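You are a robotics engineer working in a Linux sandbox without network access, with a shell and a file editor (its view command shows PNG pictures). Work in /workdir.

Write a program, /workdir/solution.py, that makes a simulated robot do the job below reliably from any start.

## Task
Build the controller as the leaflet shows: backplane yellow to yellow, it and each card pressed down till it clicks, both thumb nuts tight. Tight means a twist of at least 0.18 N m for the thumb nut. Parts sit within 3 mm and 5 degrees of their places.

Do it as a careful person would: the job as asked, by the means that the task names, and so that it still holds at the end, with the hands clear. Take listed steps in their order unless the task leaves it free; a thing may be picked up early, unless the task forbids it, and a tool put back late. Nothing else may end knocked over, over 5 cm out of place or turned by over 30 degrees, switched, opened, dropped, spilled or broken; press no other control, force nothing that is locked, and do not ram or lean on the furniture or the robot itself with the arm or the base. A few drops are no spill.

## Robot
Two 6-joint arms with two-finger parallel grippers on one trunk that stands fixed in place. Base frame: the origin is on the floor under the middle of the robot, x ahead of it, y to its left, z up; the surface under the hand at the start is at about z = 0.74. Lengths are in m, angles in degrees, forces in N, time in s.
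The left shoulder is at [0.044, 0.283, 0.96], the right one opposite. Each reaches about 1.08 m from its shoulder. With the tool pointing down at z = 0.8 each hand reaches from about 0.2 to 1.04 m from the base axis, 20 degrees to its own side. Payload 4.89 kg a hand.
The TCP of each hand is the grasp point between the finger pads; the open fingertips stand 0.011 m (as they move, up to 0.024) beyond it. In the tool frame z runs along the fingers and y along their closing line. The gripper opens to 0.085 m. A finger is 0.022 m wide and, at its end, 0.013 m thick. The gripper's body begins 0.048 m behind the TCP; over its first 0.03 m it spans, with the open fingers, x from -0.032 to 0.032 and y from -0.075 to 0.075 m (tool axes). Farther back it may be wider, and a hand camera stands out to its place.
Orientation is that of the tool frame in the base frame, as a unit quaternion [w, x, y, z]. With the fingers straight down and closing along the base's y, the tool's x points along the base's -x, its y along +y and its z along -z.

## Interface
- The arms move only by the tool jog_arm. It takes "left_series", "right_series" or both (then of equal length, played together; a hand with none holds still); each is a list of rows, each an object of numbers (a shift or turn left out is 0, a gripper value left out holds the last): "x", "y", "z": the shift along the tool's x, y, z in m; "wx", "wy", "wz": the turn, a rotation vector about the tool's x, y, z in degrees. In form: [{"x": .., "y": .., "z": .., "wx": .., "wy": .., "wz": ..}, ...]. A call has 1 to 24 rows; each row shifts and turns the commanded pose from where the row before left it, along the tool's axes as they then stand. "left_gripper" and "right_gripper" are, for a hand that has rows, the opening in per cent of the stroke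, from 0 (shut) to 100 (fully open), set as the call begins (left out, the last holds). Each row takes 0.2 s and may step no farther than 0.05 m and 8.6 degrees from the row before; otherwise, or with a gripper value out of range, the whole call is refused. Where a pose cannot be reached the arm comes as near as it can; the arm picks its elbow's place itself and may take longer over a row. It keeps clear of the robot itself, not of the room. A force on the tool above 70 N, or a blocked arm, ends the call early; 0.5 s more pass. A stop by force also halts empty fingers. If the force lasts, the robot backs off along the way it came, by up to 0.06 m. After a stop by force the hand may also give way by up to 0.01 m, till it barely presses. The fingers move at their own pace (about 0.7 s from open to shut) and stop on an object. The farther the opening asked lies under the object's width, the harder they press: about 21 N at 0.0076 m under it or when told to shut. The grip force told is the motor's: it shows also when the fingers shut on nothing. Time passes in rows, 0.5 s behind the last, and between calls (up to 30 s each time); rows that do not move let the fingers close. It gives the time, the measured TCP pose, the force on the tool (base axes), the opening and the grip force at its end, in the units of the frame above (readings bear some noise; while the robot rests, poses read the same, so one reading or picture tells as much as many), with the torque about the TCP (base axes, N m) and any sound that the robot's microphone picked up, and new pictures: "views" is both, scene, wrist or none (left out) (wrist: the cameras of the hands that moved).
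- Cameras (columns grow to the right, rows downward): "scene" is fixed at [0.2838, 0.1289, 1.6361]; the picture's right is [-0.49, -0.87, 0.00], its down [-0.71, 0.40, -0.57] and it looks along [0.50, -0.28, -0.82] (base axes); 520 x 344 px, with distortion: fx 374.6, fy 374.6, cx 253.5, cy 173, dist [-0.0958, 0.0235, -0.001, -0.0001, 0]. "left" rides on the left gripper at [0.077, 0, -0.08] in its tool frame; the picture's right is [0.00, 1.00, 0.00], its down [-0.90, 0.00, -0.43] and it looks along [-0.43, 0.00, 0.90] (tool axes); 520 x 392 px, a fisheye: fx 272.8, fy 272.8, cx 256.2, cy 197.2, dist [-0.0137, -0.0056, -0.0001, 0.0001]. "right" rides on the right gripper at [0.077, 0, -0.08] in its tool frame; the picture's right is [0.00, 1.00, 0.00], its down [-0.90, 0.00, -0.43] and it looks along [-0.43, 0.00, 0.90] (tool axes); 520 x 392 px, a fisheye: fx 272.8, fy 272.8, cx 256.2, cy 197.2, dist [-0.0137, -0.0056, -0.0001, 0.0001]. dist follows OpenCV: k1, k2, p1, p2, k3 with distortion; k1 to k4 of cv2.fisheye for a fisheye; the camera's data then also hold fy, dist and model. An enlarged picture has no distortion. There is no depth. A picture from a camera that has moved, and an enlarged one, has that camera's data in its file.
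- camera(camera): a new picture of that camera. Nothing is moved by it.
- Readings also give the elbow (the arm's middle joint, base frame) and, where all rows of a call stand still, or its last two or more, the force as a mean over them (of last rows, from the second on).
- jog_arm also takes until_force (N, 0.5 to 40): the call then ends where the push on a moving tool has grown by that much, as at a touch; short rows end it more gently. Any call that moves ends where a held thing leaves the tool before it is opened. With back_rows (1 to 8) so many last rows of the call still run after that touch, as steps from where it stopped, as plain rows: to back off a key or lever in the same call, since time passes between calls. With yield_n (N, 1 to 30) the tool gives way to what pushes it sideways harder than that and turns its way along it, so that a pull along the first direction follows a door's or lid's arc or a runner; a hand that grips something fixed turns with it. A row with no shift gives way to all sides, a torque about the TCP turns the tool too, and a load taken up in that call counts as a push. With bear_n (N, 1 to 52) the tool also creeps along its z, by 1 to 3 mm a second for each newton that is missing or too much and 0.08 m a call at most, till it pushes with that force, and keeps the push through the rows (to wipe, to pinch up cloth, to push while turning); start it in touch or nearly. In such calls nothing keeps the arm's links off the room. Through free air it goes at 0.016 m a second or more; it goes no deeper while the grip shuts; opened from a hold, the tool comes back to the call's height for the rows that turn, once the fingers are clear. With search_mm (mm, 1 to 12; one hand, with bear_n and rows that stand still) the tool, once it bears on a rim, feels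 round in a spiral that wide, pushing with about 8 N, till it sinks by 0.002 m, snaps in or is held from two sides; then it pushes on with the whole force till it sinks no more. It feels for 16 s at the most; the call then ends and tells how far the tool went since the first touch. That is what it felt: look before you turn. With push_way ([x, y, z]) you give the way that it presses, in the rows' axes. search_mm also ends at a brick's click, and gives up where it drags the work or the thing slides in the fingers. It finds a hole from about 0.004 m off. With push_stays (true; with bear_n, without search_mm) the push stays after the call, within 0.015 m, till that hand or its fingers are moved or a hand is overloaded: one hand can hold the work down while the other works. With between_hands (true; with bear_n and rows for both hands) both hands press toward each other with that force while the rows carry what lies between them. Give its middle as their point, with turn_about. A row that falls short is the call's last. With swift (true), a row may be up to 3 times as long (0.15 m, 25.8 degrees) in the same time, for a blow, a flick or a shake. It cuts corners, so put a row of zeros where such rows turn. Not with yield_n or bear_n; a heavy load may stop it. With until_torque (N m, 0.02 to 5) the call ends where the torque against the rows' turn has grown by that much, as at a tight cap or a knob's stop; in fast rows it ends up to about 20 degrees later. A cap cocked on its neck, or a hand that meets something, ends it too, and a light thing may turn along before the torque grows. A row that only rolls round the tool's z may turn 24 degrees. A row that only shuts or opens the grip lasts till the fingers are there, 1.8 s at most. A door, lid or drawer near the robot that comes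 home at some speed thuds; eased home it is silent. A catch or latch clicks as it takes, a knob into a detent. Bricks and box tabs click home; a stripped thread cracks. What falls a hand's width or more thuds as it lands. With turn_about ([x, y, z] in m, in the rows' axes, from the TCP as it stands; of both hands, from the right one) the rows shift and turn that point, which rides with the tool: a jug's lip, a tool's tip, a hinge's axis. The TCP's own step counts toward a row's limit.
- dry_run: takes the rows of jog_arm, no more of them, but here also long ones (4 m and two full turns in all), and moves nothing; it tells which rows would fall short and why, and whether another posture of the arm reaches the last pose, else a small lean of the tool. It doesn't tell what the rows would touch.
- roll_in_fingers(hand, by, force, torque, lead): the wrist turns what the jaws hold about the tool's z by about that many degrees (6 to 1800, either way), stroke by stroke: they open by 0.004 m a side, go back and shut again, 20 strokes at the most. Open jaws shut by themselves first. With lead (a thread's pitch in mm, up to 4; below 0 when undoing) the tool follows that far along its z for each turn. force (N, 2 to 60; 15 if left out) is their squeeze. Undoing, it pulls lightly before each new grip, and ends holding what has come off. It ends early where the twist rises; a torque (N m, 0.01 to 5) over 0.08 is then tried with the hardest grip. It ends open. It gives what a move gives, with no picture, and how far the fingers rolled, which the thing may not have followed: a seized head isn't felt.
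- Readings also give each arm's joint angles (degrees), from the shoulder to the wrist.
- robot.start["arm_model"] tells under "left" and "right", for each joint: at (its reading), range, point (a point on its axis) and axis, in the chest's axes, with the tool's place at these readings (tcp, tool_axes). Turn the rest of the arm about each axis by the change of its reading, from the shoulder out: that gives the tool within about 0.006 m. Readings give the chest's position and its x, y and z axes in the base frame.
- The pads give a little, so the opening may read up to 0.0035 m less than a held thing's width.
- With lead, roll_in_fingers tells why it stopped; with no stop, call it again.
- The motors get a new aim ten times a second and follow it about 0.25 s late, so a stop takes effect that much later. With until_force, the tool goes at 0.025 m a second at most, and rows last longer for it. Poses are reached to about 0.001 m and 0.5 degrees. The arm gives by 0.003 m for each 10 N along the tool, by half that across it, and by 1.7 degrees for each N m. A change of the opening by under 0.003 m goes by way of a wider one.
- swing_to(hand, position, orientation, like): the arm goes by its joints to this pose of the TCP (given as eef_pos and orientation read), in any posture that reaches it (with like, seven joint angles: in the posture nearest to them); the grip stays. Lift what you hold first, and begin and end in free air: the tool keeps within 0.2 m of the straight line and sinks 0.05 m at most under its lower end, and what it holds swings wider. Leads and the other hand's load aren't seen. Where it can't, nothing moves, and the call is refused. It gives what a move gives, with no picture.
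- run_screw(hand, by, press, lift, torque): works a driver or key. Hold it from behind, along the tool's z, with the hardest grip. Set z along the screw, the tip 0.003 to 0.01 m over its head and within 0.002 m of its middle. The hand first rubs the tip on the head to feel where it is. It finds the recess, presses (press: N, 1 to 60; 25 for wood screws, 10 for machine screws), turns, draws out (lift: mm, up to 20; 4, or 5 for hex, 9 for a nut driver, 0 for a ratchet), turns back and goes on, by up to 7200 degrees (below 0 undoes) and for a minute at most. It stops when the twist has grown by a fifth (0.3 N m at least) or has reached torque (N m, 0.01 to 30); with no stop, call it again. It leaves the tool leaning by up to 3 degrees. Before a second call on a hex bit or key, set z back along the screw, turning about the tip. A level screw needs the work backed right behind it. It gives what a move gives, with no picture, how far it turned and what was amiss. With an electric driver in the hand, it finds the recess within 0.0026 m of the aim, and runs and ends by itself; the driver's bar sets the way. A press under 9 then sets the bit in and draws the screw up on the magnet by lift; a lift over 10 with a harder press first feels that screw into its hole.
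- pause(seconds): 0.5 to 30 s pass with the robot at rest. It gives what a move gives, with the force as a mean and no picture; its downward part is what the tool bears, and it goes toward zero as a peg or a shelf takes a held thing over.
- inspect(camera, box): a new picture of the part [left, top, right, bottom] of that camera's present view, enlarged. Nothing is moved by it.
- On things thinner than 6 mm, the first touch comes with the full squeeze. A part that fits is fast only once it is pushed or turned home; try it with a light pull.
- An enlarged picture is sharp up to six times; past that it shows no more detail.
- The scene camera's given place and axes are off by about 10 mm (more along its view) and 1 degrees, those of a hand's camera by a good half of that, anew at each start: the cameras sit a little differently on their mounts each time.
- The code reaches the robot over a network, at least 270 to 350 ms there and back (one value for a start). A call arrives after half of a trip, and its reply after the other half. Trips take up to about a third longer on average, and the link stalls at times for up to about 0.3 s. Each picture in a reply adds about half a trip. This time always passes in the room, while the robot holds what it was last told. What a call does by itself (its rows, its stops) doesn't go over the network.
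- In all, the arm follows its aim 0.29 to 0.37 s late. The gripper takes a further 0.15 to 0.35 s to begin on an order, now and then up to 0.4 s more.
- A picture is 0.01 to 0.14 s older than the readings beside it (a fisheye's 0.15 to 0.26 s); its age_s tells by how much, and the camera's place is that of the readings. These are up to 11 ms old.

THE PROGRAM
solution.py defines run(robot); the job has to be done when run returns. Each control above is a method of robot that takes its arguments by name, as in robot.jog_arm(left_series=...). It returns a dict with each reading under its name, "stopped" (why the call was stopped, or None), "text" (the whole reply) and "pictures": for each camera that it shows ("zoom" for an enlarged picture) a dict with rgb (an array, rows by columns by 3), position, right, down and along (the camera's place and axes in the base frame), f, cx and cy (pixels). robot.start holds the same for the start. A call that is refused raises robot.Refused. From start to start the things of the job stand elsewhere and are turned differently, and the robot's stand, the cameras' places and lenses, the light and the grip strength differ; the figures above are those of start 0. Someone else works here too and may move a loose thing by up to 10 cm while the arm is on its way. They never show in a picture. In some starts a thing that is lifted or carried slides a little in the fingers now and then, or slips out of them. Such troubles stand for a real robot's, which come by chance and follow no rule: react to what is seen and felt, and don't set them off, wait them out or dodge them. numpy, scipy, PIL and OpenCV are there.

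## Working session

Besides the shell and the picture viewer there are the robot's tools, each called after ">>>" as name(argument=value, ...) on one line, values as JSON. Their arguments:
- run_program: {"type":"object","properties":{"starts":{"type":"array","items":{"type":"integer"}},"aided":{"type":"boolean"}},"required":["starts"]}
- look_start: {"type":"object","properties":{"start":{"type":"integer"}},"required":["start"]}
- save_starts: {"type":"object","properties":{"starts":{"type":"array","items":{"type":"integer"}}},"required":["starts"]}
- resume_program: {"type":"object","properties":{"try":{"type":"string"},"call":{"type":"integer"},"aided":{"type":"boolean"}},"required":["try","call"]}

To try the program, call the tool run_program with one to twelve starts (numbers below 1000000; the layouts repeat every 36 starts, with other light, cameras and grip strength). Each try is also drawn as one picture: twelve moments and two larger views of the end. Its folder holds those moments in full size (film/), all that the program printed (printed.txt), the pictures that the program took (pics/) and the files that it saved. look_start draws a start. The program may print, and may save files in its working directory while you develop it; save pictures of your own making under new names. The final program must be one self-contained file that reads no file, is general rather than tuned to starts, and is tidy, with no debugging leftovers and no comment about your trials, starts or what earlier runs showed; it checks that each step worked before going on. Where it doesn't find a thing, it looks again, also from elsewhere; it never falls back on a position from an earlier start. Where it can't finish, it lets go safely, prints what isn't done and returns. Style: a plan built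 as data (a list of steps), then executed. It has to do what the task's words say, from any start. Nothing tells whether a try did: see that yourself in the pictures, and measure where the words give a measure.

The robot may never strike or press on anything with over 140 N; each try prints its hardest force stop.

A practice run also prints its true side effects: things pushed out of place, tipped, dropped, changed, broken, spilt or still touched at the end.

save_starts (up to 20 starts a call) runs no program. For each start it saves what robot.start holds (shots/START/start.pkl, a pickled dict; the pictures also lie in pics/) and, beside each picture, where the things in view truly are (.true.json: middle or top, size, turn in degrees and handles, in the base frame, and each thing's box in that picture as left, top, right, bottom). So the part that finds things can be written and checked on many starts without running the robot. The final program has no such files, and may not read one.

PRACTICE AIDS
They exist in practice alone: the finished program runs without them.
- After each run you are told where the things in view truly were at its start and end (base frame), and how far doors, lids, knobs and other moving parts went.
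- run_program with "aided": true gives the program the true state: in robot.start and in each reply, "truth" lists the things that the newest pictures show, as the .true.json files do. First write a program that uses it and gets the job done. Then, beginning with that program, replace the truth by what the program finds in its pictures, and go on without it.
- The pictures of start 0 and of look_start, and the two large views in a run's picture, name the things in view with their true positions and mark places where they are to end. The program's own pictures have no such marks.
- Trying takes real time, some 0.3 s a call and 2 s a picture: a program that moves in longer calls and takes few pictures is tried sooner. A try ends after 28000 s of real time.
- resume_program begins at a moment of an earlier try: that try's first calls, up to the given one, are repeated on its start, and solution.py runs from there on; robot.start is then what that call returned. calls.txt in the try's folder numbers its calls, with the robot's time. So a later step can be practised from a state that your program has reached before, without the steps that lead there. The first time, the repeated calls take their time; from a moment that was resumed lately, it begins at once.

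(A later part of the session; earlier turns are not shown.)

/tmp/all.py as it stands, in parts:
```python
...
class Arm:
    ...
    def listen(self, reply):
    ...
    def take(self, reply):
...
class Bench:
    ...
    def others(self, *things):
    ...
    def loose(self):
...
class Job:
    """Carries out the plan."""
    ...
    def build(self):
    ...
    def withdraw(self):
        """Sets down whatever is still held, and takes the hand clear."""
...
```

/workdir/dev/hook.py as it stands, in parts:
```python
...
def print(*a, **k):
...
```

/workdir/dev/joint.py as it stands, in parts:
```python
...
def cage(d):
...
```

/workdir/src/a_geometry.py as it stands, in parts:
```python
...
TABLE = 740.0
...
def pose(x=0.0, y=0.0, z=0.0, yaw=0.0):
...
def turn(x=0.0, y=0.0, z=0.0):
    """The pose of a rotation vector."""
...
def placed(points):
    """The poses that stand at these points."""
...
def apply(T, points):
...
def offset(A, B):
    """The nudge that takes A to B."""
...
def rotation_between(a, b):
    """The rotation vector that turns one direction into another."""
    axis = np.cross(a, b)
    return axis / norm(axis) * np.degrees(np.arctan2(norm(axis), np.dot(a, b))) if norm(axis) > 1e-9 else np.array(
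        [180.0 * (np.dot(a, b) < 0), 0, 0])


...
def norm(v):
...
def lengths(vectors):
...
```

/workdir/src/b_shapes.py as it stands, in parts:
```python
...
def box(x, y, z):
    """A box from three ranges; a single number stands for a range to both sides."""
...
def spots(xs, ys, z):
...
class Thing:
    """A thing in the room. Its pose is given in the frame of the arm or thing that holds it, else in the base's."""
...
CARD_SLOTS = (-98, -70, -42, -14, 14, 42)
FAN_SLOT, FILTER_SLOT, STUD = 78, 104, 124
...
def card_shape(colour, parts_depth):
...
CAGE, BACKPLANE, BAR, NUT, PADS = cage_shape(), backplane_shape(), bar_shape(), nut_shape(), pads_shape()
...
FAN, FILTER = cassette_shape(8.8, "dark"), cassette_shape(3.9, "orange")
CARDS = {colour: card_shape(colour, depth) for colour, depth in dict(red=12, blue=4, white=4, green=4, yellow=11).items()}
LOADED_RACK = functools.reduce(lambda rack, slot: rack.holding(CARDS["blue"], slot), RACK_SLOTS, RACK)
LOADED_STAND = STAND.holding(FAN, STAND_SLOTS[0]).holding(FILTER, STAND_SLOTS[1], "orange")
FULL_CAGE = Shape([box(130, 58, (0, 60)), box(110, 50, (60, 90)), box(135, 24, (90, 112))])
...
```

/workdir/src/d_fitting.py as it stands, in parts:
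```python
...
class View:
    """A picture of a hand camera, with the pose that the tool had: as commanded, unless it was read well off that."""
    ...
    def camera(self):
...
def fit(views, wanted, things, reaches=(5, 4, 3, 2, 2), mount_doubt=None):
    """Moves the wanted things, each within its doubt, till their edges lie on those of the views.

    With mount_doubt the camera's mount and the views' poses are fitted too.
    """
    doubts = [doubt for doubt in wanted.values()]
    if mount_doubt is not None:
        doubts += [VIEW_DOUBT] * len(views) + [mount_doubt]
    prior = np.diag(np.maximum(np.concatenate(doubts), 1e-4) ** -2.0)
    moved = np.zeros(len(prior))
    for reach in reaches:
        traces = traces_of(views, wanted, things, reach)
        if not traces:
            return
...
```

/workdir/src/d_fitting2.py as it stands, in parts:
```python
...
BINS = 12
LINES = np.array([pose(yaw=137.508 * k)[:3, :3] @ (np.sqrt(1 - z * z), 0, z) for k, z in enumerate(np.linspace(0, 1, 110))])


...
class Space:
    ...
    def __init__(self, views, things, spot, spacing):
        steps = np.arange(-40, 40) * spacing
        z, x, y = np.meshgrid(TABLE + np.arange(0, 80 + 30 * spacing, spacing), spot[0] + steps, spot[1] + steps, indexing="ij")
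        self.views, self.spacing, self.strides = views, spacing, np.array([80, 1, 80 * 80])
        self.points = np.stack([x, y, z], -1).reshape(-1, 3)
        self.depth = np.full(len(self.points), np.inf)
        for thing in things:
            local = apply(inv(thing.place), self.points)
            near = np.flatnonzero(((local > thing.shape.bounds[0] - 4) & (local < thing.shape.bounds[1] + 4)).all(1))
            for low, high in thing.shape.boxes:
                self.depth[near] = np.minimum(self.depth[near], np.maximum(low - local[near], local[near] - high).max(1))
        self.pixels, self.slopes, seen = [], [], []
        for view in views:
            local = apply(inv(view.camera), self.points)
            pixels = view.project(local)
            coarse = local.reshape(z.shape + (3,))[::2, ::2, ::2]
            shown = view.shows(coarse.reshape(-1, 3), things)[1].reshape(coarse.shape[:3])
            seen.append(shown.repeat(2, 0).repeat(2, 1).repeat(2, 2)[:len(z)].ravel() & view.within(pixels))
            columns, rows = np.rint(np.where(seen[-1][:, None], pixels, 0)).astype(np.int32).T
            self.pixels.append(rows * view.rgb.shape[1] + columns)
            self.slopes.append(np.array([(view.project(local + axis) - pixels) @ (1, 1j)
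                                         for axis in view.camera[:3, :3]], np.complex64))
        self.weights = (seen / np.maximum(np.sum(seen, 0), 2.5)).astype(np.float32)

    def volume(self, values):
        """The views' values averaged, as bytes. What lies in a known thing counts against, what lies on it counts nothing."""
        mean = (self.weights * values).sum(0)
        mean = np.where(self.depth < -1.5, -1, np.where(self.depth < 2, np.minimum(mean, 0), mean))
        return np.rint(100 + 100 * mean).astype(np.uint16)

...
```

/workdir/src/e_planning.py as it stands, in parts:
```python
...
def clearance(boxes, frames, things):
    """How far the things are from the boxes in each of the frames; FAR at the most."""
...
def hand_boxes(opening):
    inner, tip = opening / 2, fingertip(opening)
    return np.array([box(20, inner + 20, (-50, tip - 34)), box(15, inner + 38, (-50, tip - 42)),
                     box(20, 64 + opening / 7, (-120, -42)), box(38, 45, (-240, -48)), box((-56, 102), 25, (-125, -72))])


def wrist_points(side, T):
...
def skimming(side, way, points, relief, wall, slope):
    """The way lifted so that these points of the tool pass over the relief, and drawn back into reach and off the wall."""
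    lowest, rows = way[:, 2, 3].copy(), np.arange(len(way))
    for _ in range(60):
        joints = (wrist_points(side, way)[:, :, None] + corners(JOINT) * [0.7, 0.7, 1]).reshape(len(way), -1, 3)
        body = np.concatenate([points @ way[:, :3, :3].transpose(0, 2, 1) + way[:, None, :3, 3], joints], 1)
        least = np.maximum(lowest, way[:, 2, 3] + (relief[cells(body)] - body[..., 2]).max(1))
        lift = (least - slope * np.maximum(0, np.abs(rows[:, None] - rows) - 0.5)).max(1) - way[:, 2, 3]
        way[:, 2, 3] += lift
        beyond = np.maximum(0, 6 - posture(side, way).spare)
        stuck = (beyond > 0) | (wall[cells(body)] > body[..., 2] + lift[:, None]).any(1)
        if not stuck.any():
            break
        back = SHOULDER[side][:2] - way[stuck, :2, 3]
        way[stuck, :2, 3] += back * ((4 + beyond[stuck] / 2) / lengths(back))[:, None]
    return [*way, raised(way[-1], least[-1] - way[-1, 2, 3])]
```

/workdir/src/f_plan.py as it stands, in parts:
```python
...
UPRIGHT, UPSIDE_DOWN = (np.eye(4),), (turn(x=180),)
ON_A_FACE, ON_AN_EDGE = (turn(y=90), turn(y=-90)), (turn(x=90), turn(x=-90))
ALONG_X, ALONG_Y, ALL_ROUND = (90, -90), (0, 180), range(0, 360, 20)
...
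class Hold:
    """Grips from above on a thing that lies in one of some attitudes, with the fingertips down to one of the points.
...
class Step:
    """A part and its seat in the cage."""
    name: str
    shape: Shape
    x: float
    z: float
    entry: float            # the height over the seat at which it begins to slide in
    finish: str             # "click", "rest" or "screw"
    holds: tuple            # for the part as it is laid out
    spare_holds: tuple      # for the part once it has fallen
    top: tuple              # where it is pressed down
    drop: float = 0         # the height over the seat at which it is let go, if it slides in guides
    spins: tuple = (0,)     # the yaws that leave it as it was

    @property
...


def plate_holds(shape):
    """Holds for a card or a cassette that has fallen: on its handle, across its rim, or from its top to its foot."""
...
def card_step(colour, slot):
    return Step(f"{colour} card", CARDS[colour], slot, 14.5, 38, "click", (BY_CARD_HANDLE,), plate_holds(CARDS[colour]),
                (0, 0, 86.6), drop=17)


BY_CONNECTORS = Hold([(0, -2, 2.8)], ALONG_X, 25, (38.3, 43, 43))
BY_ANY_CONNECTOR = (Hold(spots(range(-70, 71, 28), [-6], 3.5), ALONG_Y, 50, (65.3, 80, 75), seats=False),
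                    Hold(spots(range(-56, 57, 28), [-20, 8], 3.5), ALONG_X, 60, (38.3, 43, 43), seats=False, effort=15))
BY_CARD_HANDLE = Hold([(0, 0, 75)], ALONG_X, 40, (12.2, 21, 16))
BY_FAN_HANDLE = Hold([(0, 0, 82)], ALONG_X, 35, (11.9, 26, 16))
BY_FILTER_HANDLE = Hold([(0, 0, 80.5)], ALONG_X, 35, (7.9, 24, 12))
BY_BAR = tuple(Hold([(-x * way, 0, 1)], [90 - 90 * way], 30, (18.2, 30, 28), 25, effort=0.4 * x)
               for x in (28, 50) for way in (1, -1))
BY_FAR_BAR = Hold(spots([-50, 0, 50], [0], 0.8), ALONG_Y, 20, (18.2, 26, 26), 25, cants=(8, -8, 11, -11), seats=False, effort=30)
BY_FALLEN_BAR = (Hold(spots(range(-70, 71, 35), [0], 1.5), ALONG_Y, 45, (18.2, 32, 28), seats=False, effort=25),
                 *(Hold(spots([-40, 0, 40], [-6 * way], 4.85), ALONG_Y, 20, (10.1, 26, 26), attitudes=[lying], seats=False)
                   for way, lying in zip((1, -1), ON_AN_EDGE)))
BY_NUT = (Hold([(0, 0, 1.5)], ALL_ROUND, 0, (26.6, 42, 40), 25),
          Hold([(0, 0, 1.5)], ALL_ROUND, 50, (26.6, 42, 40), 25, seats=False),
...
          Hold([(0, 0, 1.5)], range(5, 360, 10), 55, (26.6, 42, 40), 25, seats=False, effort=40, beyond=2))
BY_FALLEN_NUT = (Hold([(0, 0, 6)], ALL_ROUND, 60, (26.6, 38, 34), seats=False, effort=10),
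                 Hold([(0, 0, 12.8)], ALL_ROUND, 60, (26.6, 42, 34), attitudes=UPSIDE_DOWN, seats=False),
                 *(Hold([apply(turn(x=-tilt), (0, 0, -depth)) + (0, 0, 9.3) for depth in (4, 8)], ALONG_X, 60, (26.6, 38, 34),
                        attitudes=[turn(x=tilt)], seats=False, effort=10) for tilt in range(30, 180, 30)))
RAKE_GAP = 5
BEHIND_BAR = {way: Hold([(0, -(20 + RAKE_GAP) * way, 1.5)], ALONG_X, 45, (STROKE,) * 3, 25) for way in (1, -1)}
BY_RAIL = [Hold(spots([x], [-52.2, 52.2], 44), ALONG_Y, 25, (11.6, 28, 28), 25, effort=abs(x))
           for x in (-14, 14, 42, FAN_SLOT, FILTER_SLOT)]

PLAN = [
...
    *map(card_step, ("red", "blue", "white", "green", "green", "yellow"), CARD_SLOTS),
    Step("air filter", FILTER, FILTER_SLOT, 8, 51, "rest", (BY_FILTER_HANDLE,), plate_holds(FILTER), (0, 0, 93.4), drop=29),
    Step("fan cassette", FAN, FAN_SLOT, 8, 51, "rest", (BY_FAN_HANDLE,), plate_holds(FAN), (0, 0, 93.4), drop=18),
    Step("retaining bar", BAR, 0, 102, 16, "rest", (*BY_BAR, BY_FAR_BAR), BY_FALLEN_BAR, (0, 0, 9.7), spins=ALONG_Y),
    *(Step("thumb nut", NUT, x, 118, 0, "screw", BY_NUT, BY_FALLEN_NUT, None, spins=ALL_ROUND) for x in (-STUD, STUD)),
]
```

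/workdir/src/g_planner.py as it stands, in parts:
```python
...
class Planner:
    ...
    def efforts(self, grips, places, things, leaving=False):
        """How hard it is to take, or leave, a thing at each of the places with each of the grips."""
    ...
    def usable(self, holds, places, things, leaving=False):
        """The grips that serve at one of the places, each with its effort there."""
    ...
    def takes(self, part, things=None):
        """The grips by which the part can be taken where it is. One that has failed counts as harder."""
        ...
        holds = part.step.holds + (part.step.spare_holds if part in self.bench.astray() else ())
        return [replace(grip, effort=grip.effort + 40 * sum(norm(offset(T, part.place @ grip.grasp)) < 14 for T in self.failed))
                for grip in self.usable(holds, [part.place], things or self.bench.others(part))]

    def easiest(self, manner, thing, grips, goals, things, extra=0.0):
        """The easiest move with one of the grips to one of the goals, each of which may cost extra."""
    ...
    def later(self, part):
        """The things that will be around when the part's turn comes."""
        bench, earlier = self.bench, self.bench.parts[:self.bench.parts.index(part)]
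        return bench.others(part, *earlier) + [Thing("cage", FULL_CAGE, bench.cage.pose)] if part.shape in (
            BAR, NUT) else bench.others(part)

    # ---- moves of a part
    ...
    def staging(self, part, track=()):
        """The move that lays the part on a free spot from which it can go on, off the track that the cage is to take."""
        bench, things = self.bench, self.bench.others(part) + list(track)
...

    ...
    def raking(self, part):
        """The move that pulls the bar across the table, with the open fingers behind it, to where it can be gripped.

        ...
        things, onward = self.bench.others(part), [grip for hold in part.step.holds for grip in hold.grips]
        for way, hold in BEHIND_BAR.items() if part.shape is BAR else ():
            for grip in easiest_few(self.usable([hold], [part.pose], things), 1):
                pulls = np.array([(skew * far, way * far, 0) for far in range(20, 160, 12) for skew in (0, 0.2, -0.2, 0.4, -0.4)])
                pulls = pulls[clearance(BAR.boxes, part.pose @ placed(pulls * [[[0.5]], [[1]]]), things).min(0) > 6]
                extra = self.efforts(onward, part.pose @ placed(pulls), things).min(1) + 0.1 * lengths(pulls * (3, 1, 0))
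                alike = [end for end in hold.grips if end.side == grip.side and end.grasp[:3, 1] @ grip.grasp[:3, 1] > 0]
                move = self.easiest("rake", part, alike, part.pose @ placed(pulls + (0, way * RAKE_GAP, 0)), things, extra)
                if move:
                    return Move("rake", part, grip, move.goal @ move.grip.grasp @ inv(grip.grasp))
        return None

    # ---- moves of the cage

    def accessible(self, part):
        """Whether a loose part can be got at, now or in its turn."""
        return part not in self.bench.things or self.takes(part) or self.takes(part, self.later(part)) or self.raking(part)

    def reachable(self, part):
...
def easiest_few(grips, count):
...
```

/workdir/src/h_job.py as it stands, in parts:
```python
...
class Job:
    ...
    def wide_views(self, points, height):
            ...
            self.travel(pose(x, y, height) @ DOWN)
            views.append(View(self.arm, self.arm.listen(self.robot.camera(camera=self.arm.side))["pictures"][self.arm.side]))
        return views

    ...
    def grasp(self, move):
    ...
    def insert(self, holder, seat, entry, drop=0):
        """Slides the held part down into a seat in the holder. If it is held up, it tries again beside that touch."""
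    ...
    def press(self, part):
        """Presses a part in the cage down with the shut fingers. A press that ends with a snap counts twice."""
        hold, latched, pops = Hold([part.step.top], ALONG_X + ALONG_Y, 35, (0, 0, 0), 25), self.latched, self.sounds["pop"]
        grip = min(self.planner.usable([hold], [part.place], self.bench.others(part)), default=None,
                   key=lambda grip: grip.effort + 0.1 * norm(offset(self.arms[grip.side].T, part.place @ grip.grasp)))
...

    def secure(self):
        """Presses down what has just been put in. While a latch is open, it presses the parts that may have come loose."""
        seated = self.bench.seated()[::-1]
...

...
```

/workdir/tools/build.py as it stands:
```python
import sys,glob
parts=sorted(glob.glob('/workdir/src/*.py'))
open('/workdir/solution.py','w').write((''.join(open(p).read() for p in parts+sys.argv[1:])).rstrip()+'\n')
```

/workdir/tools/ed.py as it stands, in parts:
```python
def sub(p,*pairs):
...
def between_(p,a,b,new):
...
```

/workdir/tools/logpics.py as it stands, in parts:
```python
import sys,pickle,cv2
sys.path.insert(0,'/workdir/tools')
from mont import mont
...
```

```bash
cd /workdir && cat > /tmp/e8.py <<'EOF'
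import sys; sys.path.insert(0,'/workdir/tools')
from ed import *
sub('src/a_geometry.py',
('''    return axis / norm(axis) * np.degrees(np.arctan2(norm(axis), np.dot(a, b))) if norm(axis) > 1e-9 else np.array(
        [180.0 * (np.dot(a, b) < 0), 0, 0])
''','''    angle = np.degrees(np.arctan2(norm(axis), np.dot(a, b)))
    return angle * (axis / norm(axis) if norm(axis) > 1e-9 else np.eye(3)[0])
'''))
sub('src/b_shapes.py',
('''CARDS = {colour: card_shape(colour, depth) for colour, depth in dict(red=12, blue=4, white=4, green=4, yellow=11).items()}
''','''CARDS = {colour: card_shape(colour, depth)
         for colour, depth in (("red", 12), ("blue", 4), ("white", 4), ("green", 4), ("yellow", 11))}
'''))
sub('src/d_fitting.py',('[doubt for doubt in wanted.values()]','list(wanted.values())'))
sub('src/d_fitting2.py',
('''LINES = np.array([pose(yaw=137.508 * k)[:3, :3] @ (np.sqrt(1 - z * z), 0, z) for k, z in enumerate(np.linspace(0, 1, 110))])
''','''LINES = np.array([apply(pose(yaw=137.508 * k), (np.sqrt(1 - z * z), 0, z))      # spread evenly over a half sphere
                  for k, z in enumerate(np.linspace(0, 1, 110))])
'''),
('''        steps = np.arange(-40, 40) * spacing
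        z, x, y = np.meshgrid(TABLE + np.arange(0, 80 + 30 * spacing, spacing), spot[0] + steps, spot[1] + steps, indexing="ij")
''','''        steps, levels = np.arange(-40, 40) * spacing, np.arange(0, 80 + 30 * spacing, spacing)
        z, x, y = np.meshgrid(TABLE + levels, spot[0] + steps, spot[1] + steps, indexing="ij")
'''),
('''                self.depth[near] = np.minimum(self.depth[near], np.maximum(low - local[near], local[near] - high).max(1))
''','''                outside = np.maximum(low - local[near], local[near] - high).max(1)
                self.depth[near] = np.minimum(self.depth[near], outside)
'''),
('''"""The views' values averaged, as bytes. What lies in a known thing counts against, what lies on it counts nothing."""''',
 '''"""The views' values averaged, as bytes. A point in a known thing counts against, one on it for nothing."""'''))
sub('src/e_planning.py',
('''    return np.array([box(20, inner + 20, (-50, tip - 34)), box(15, inner + 38, (-50, tip - 42)),
                     box(20, 64 + opening / 7, (-120, -42)), box(38, 45, (-240, -48)), box((-56, 102), 25, (-125, -72))])
''','''    return np.array([box(20, inner + 20, (-50, tip - 34)), box(15, inner + 38, (-50, tip - 42)),
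                     box(20, 64 + opening / 7, (-120, -42)), box(38, 45, (-240, -48)),
                     box((-56, 102), 25, (-125, -72))])
'''),
('''"""The way lifted so that these points of the tool pass over the relief, and drawn back into reach and off the wall."""''',
 '''"""The way lifted till these points of the tool pass over the relief, and drawn into reach and off the wall."""'''))
between_('src/f_plan.py','BY_CONNECTORS = ','RAKE_GAP = 5','''BY_CONNECTORS = Hold([(0, -2, 2.8)], ALONG_X, 25, (38.3, 43, 43))
BY_ANY_CONNECTOR = (
    Hold(spots(range(-70, 71, 28), [-6], 3.5), ALONG_Y, 50, (65.3, 80, 75), seats=False),
    Hold(spots(range(-56, 57, 28), [-20, 8], 3.5), ALONG_X, 60, (38.3, 43, 43), seats=False, effort=15))
BY_CARD_HANDLE = Hold([(0, 0, 75)], ALONG_X, 40, (12.2, 21, 16))
BY_FAN_HANDLE = Hold([(0, 0, 82)], ALONG_X, 35, (11.9, 26, 16))
BY_FILTER_HANDLE = Hold([(0, 0, 80.5)], ALONG_X, 35, (7.9, 24, 12))
BY_BAR = (
    *(Hold([(-x * way, 0, 1)], [90 - 90 * way], 30, (18.2, 30, 28), 25, effort=0.4 * x)
      for x in (28, 50) for way in (1, -1)),
    Hold(spots([-50, 0, 50], [0], 0.8), ALONG_Y, 20, (18.2, 26, 26), 25, cants=(8, -8, 11, -11), seats=False,
         effort=30))
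BY_FALLEN_BAR = (
    Hold(spots(range(-70, 71, 35), [0], 1.5), ALONG_Y, 45, (18.2, 32, 28), seats=False, effort=25),
    *(Hold(spots([-40, 0, 40], [-6 * way], 4.85), ALONG_Y, 20, (10.1, 26, 26), attitudes=[lying], seats=False)
      for way, lying in zip((1, -1), ON_AN_EDGE)))
BY_NUT = (
    Hold([(0, 0, 1.5)], ALL_ROUND, 0, (26.6, 42, 40), 25),
    Hold([(0, 0, 1.5)], ALL_ROUND, 50, (26.6, 42, 40), 25, seats=False),
    Hold([(0, 0, 1.5)], ALL_ROUND, 50, (26.6, 35, 35), 25, cants=(8, -8), seats=False, effort=20),
    Hold([(0, 0, 1.5)], range(5, 360, 10), 55, (26.6, 42, 40), 25, seats=False, effort=40, beyond=2))
BY_FALLEN_NUT = (
    Hold([(0, 0, 6)], ALL_ROUND, 60, (26.6, 38, 34), seats=False, effort=10),
    Hold([(0, 0, 12.8)], ALL_ROUND, 60, (26.6, 42, 34), attitudes=UPSIDE_DOWN, seats=False),
    *(Hold([apply(turn(x=-tilt), (0, 0, -depth)) + (0, 0, 9.3) for depth in (4, 8)], ALONG_X, 60, (26.6, 38, 34),
           attitudes=[turn(x=tilt)], seats=False, effort=10) for tilt in range(30, 180, 30)))
''')
between_('src/f_plan.py','PLAN = [',None,'''PLAN = [
    Step("backplane", BACKPLANE, -28, 11, 4, "click", (BY_CONNECTORS,), BY_ANY_CONNECTOR, (14, -6, 11.2)),
    *map(card_step, ("red", "blue", "white", "green", "green", "yellow"), CARD_SLOTS),
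    Step("air filter", FILTER, FILTER_SLOT, 8, 51, "rest", (BY_FILTER_HANDLE,), plate_holds(FILTER), (0, 0, 93.4), 29),
    Step("fan cassette", FAN, FAN_SLOT, 8, 51, "rest", (BY_FAN_HANDLE,), plate_holds(FAN), (0, 0, 93.4), 18),
    Step("retaining bar", BAR, 0, 102, 16, "rest", BY_BAR, BY_FALLEN_BAR, (0, 0, 9.7), spins=ALONG_Y),
    Step("thumb nut", NUT, -STUD, 118, 0, "screw", BY_NUT, BY_FALLEN_NUT, spins=ALL_ROUND),
    Step("thumb nut", NUT, STUD, 118, 0, "screw", BY_NUT, BY_FALLEN_NUT, spins=ALL_ROUND),
]
''')
sub('src/f_plan.py',('    top: tuple              # where it is pressed down','    top: tuple = None       # where it is pressed down'),
('''    return Step(f"{colour} card", CARDS[colour], slot, 14.5, 38, "click", (BY_CARD_HANDLE,), plate_holds(CARDS[colour]),
                (0, 0, 86.6), drop=17)
''','''    card = CARDS[colour]
    return Step(f"{colour} card", card, slot, 14.5, 38, "click", (BY_CARD_HANDLE,), plate_holds(card), (0, 0, 86.6), 17)
'''))
sub('src/g_planner.py',
('''        return [replace(grip, effort=grip.effort + 40 * sum(norm(offset(T, part.place @ grip.grasp)) < 14 for T in self.failed))
                for grip in self.usable(holds, [part.place], things or self.bench.others(part))]
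''','''        grips = self.usable(holds, [part.place], things or self.bench.others(part))
        failures = [sum(norm(offset(T, part.place @ grip.grasp)) < 14 for T in self.failed) for grip in grips]
        return [replace(grip, effort=grip.effort + 40 * count) for grip, count in zip(grips, failures)]
'''),
('''        return bench.others(part, *earlier) + [Thing("cage", FULL_CAGE, bench.cage.pose)] if part.shape in (
            BAR, NUT) else bench.others(part)
''','''        if part.shape in (BAR, NUT):
            return bench.others(part, *earlier) + [Thing("cage", FULL_CAGE, bench.cage.pose)]
        return bench.others(part)
'''),
('"""The move that lays the part on a free spot from which it can go on, off the track that the cage is to take."""',
 '"""The move that lays the part on a free spot from which it can go on, off the track of the cage."""'),
('''        for way, hold in BEHIND_BAR.items() if part.shape is BAR else ():
            for grip in easiest_few(self.usable([hold], [part.pose], things), 1):
                pulls = np.array([(skew * far, way * far, 0) for far in range(20, 160, 12) for skew in (0, 0.2, -0.2, 0.4, -0.4)])
                pulls = pulls[clearance(BAR.boxes, part.pose @ placed(pulls * [[[0.5]], [[1]]]), things).min(0) > 6]
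                extra = self.efforts(onward, part.pose @ placed(pulls), things).min(1) + 0.1 * lengths(pulls * (3, 1, 0))
                alike = [end for end in hold.grips if end.side == grip.side and end.grasp[:3, 1] @ grip.grasp[:3, 1] > 0]
                move = self.easiest("rake", part, alike, part.pose @ placed(pulls + (0, way * RAKE_GAP, 0)), things, extra)
                if move:
''','''        for way, hold in BEHIND_BAR.items() if part.shape is BAR else ():
            pulls = np.array([(skew * far, way * far, 0)
                              for far in range(20, 160, 12) for skew in (0, 0.2, -0.2, 0.4, -0.4)])
            pulls = pulls[clearance(BAR.boxes, part.pose @ placed(pulls * [[[0.5]], [[1]]]), things).min(0) > 6]
            goals = part.pose @ placed(pulls)
            for grip in easiest_few(self.usable([hold], [part.pose], things), 1):
                extra = self.efforts(onward, goals, things).min(1) + 0.1 * lengths(pulls * (3, 1, 0))
                alike = [end for end in hold.grips
                         if end.side == grip.side and end.grasp[:3, 1] @ grip.grasp[:3, 1] > 0]
                move = self.easiest("rake", part, alike, goals @ pose(y=way * RAKE_GAP), things, extra)
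                if move:
'''),
('''        return part not in self.bench.things or self.takes(part) or self.takes(part, self.later(part)) or self.raking(part)
''','''        return (part not in self.bench.things or self.takes(part) or self.takes(part, self.later(part))
                or self.raking(part))
'''))
sub('src/h_job.py',
('''            views.append(View(self.arm, self.arm.listen(self.robot.camera(camera=self.arm.side))["pictures"][self.arm.side]))
''','''            reply = self.arm.listen(self.robot.camera(camera=self.arm.side))
            views.append(View(self.arm, reply["pictures"][self.arm.side]))
'''),
('''        hold, latched, pops = Hold([part.step.top], ALONG_X + ALONG_Y, 35, (0, 0, 0), 25), self.latched, self.sounds["pop"]
''','''        latched, pops = self.latched, self.sounds["pop"]
        hold = Hold([part.step.top], ALONG_X + ALONG_Y, 35, (0, 0, 0), 25)
'''),
('"""Presses down what has just been put in. While a latch is open, it presses the parts that may have come loose."""',
 '"""Presses down what has just been put in, and what may have come loose as long as a latch is open."""'))
EOF
python3 /tmp/e8.py; awk 'length>120 {print FILENAME":"FNR": "length}' src/*.py; cat /tmp/q0.txt /tmp/q1.txt | awk '{print $4,$5,$6}' | sort | uniq -c; grep -h "FAIL\|BASE\|Error" /tmp/q0.txt /tmp/q1.txt; tail -qn1 /tmp/q0.txt /tmp/q1.txt
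```

```text
     28 backplane early ok
     11 bar early ok
      1 bar late FAIL
     20 bar late ok
     33 nut early ok
     24 nut late ok
15 9 0 bar late FAIL [ 930. -126.] NONE retaining bar 2s
2 9 1 bar early ok [ 750. -106.] lay-bar drag-cage lay-nut lay-nut 139s
17 0 0 backplane early ok [ 800. -574.] 4s
```

```bash
cd /workdir && cat > src/z_run.py <<'EOF'


def run(robot):
    job = Job(robot)
    try:
        job.build()
    except (Stuck, Trouble, robot.Refused) as reason:
        print(f"Stopped: {reason}.")
    finally:
        job.withdraw()
    left = [part.name for part in job.bench.parts if part not in job.fast]
    if job.open_latches:
        left.append(f"{job.open_latches} of the latches not heard to click")
    print("Not done: " + ", ".join(left) if left else "The controller is built.")
EOF
python3 tools/build.py dev/hook.py && cd /tmp && time python3 -c "
import sys; sys.path.insert(0,'/workdir'); import solution; print('ok')"; cat /workdir/dev/inject.py
```

```text
ok


# ================================================================ drop injection
class _Done(BaseException): pass
INJ = dict(left=None, done=collections.Counter(), rng=None)
CAP, FIRST = 1500, (0, 1, 3, 5, 7, 9)
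_grasp = Job.grasp
def _gr(self, move):
    if INJ['rng'] is None:
        INJ['rng'] = np.random.default_rng(int(abs(self.robot.start['right_ft_force'][0] * 1000 + self.robot.start['left_eef_pos'][0] * 1e5)))
        INJ['first'] = INJ['rng'].choice(FIRST); say('WINDOW', INJ['first'])
    _grasp(self, move); part = move.thing; INJ['left'] = None
    if part.step and move.manner != 'screw' and not INJ['done'][part]:
        k = self.bench.parts.index(part)
        if k >= INJ['first'] and INJ['rng'].random() < (0.35 if 1 <= k <= 6 and INJ['first'] == 0 else 0.8):
            INJ['left'] = INJ['rng'].uniform(1.5, 7); INJ['done'][part] += 1
Job.grasp = _gr
_follow = Arm.follow
def _fo(self, poses, opening=None, **options):
    job = DEV['job']
    if DEV['t'] > CAP and not job.load: raise _Done
    if INJ['left'] is None or not job.load or not self.pinch: return _follow(self, poses, opening, **options)
    rows = int(INJ['left'] / 0.2)
    if rows >= len(poses) or options:
        INJ['left'] = None if options else max(0, INJ['left'] - 0.2 * len(poses) - 0.9); return _follow(self, poses, opening, **options)
    INJ['left'] = None
    _follow(self, poses[:max(1, rows)], opening)
    say('DROP', job.load.name, _po(job.load.place))
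    self.jog([{'x': 0.0}] * 2, min(85, self.width + 14)); self.jog([{'x': 0.0}] * 2, 0); self.resync()
    if self.dropped: raise Trouble('the part slipped out of the fingers')
    say('CAUGHT', self.width)
    return _follow(self, poses[max(1, rows):] or poses[-1:], opening)
Arm.follow = _fo
_run2 = run
def run(robot):
    try: _run2(robot)
    except _Done: say('CAPPED')
real	0m7.516s
user	0m4.774s
sys	0m0.076s
```

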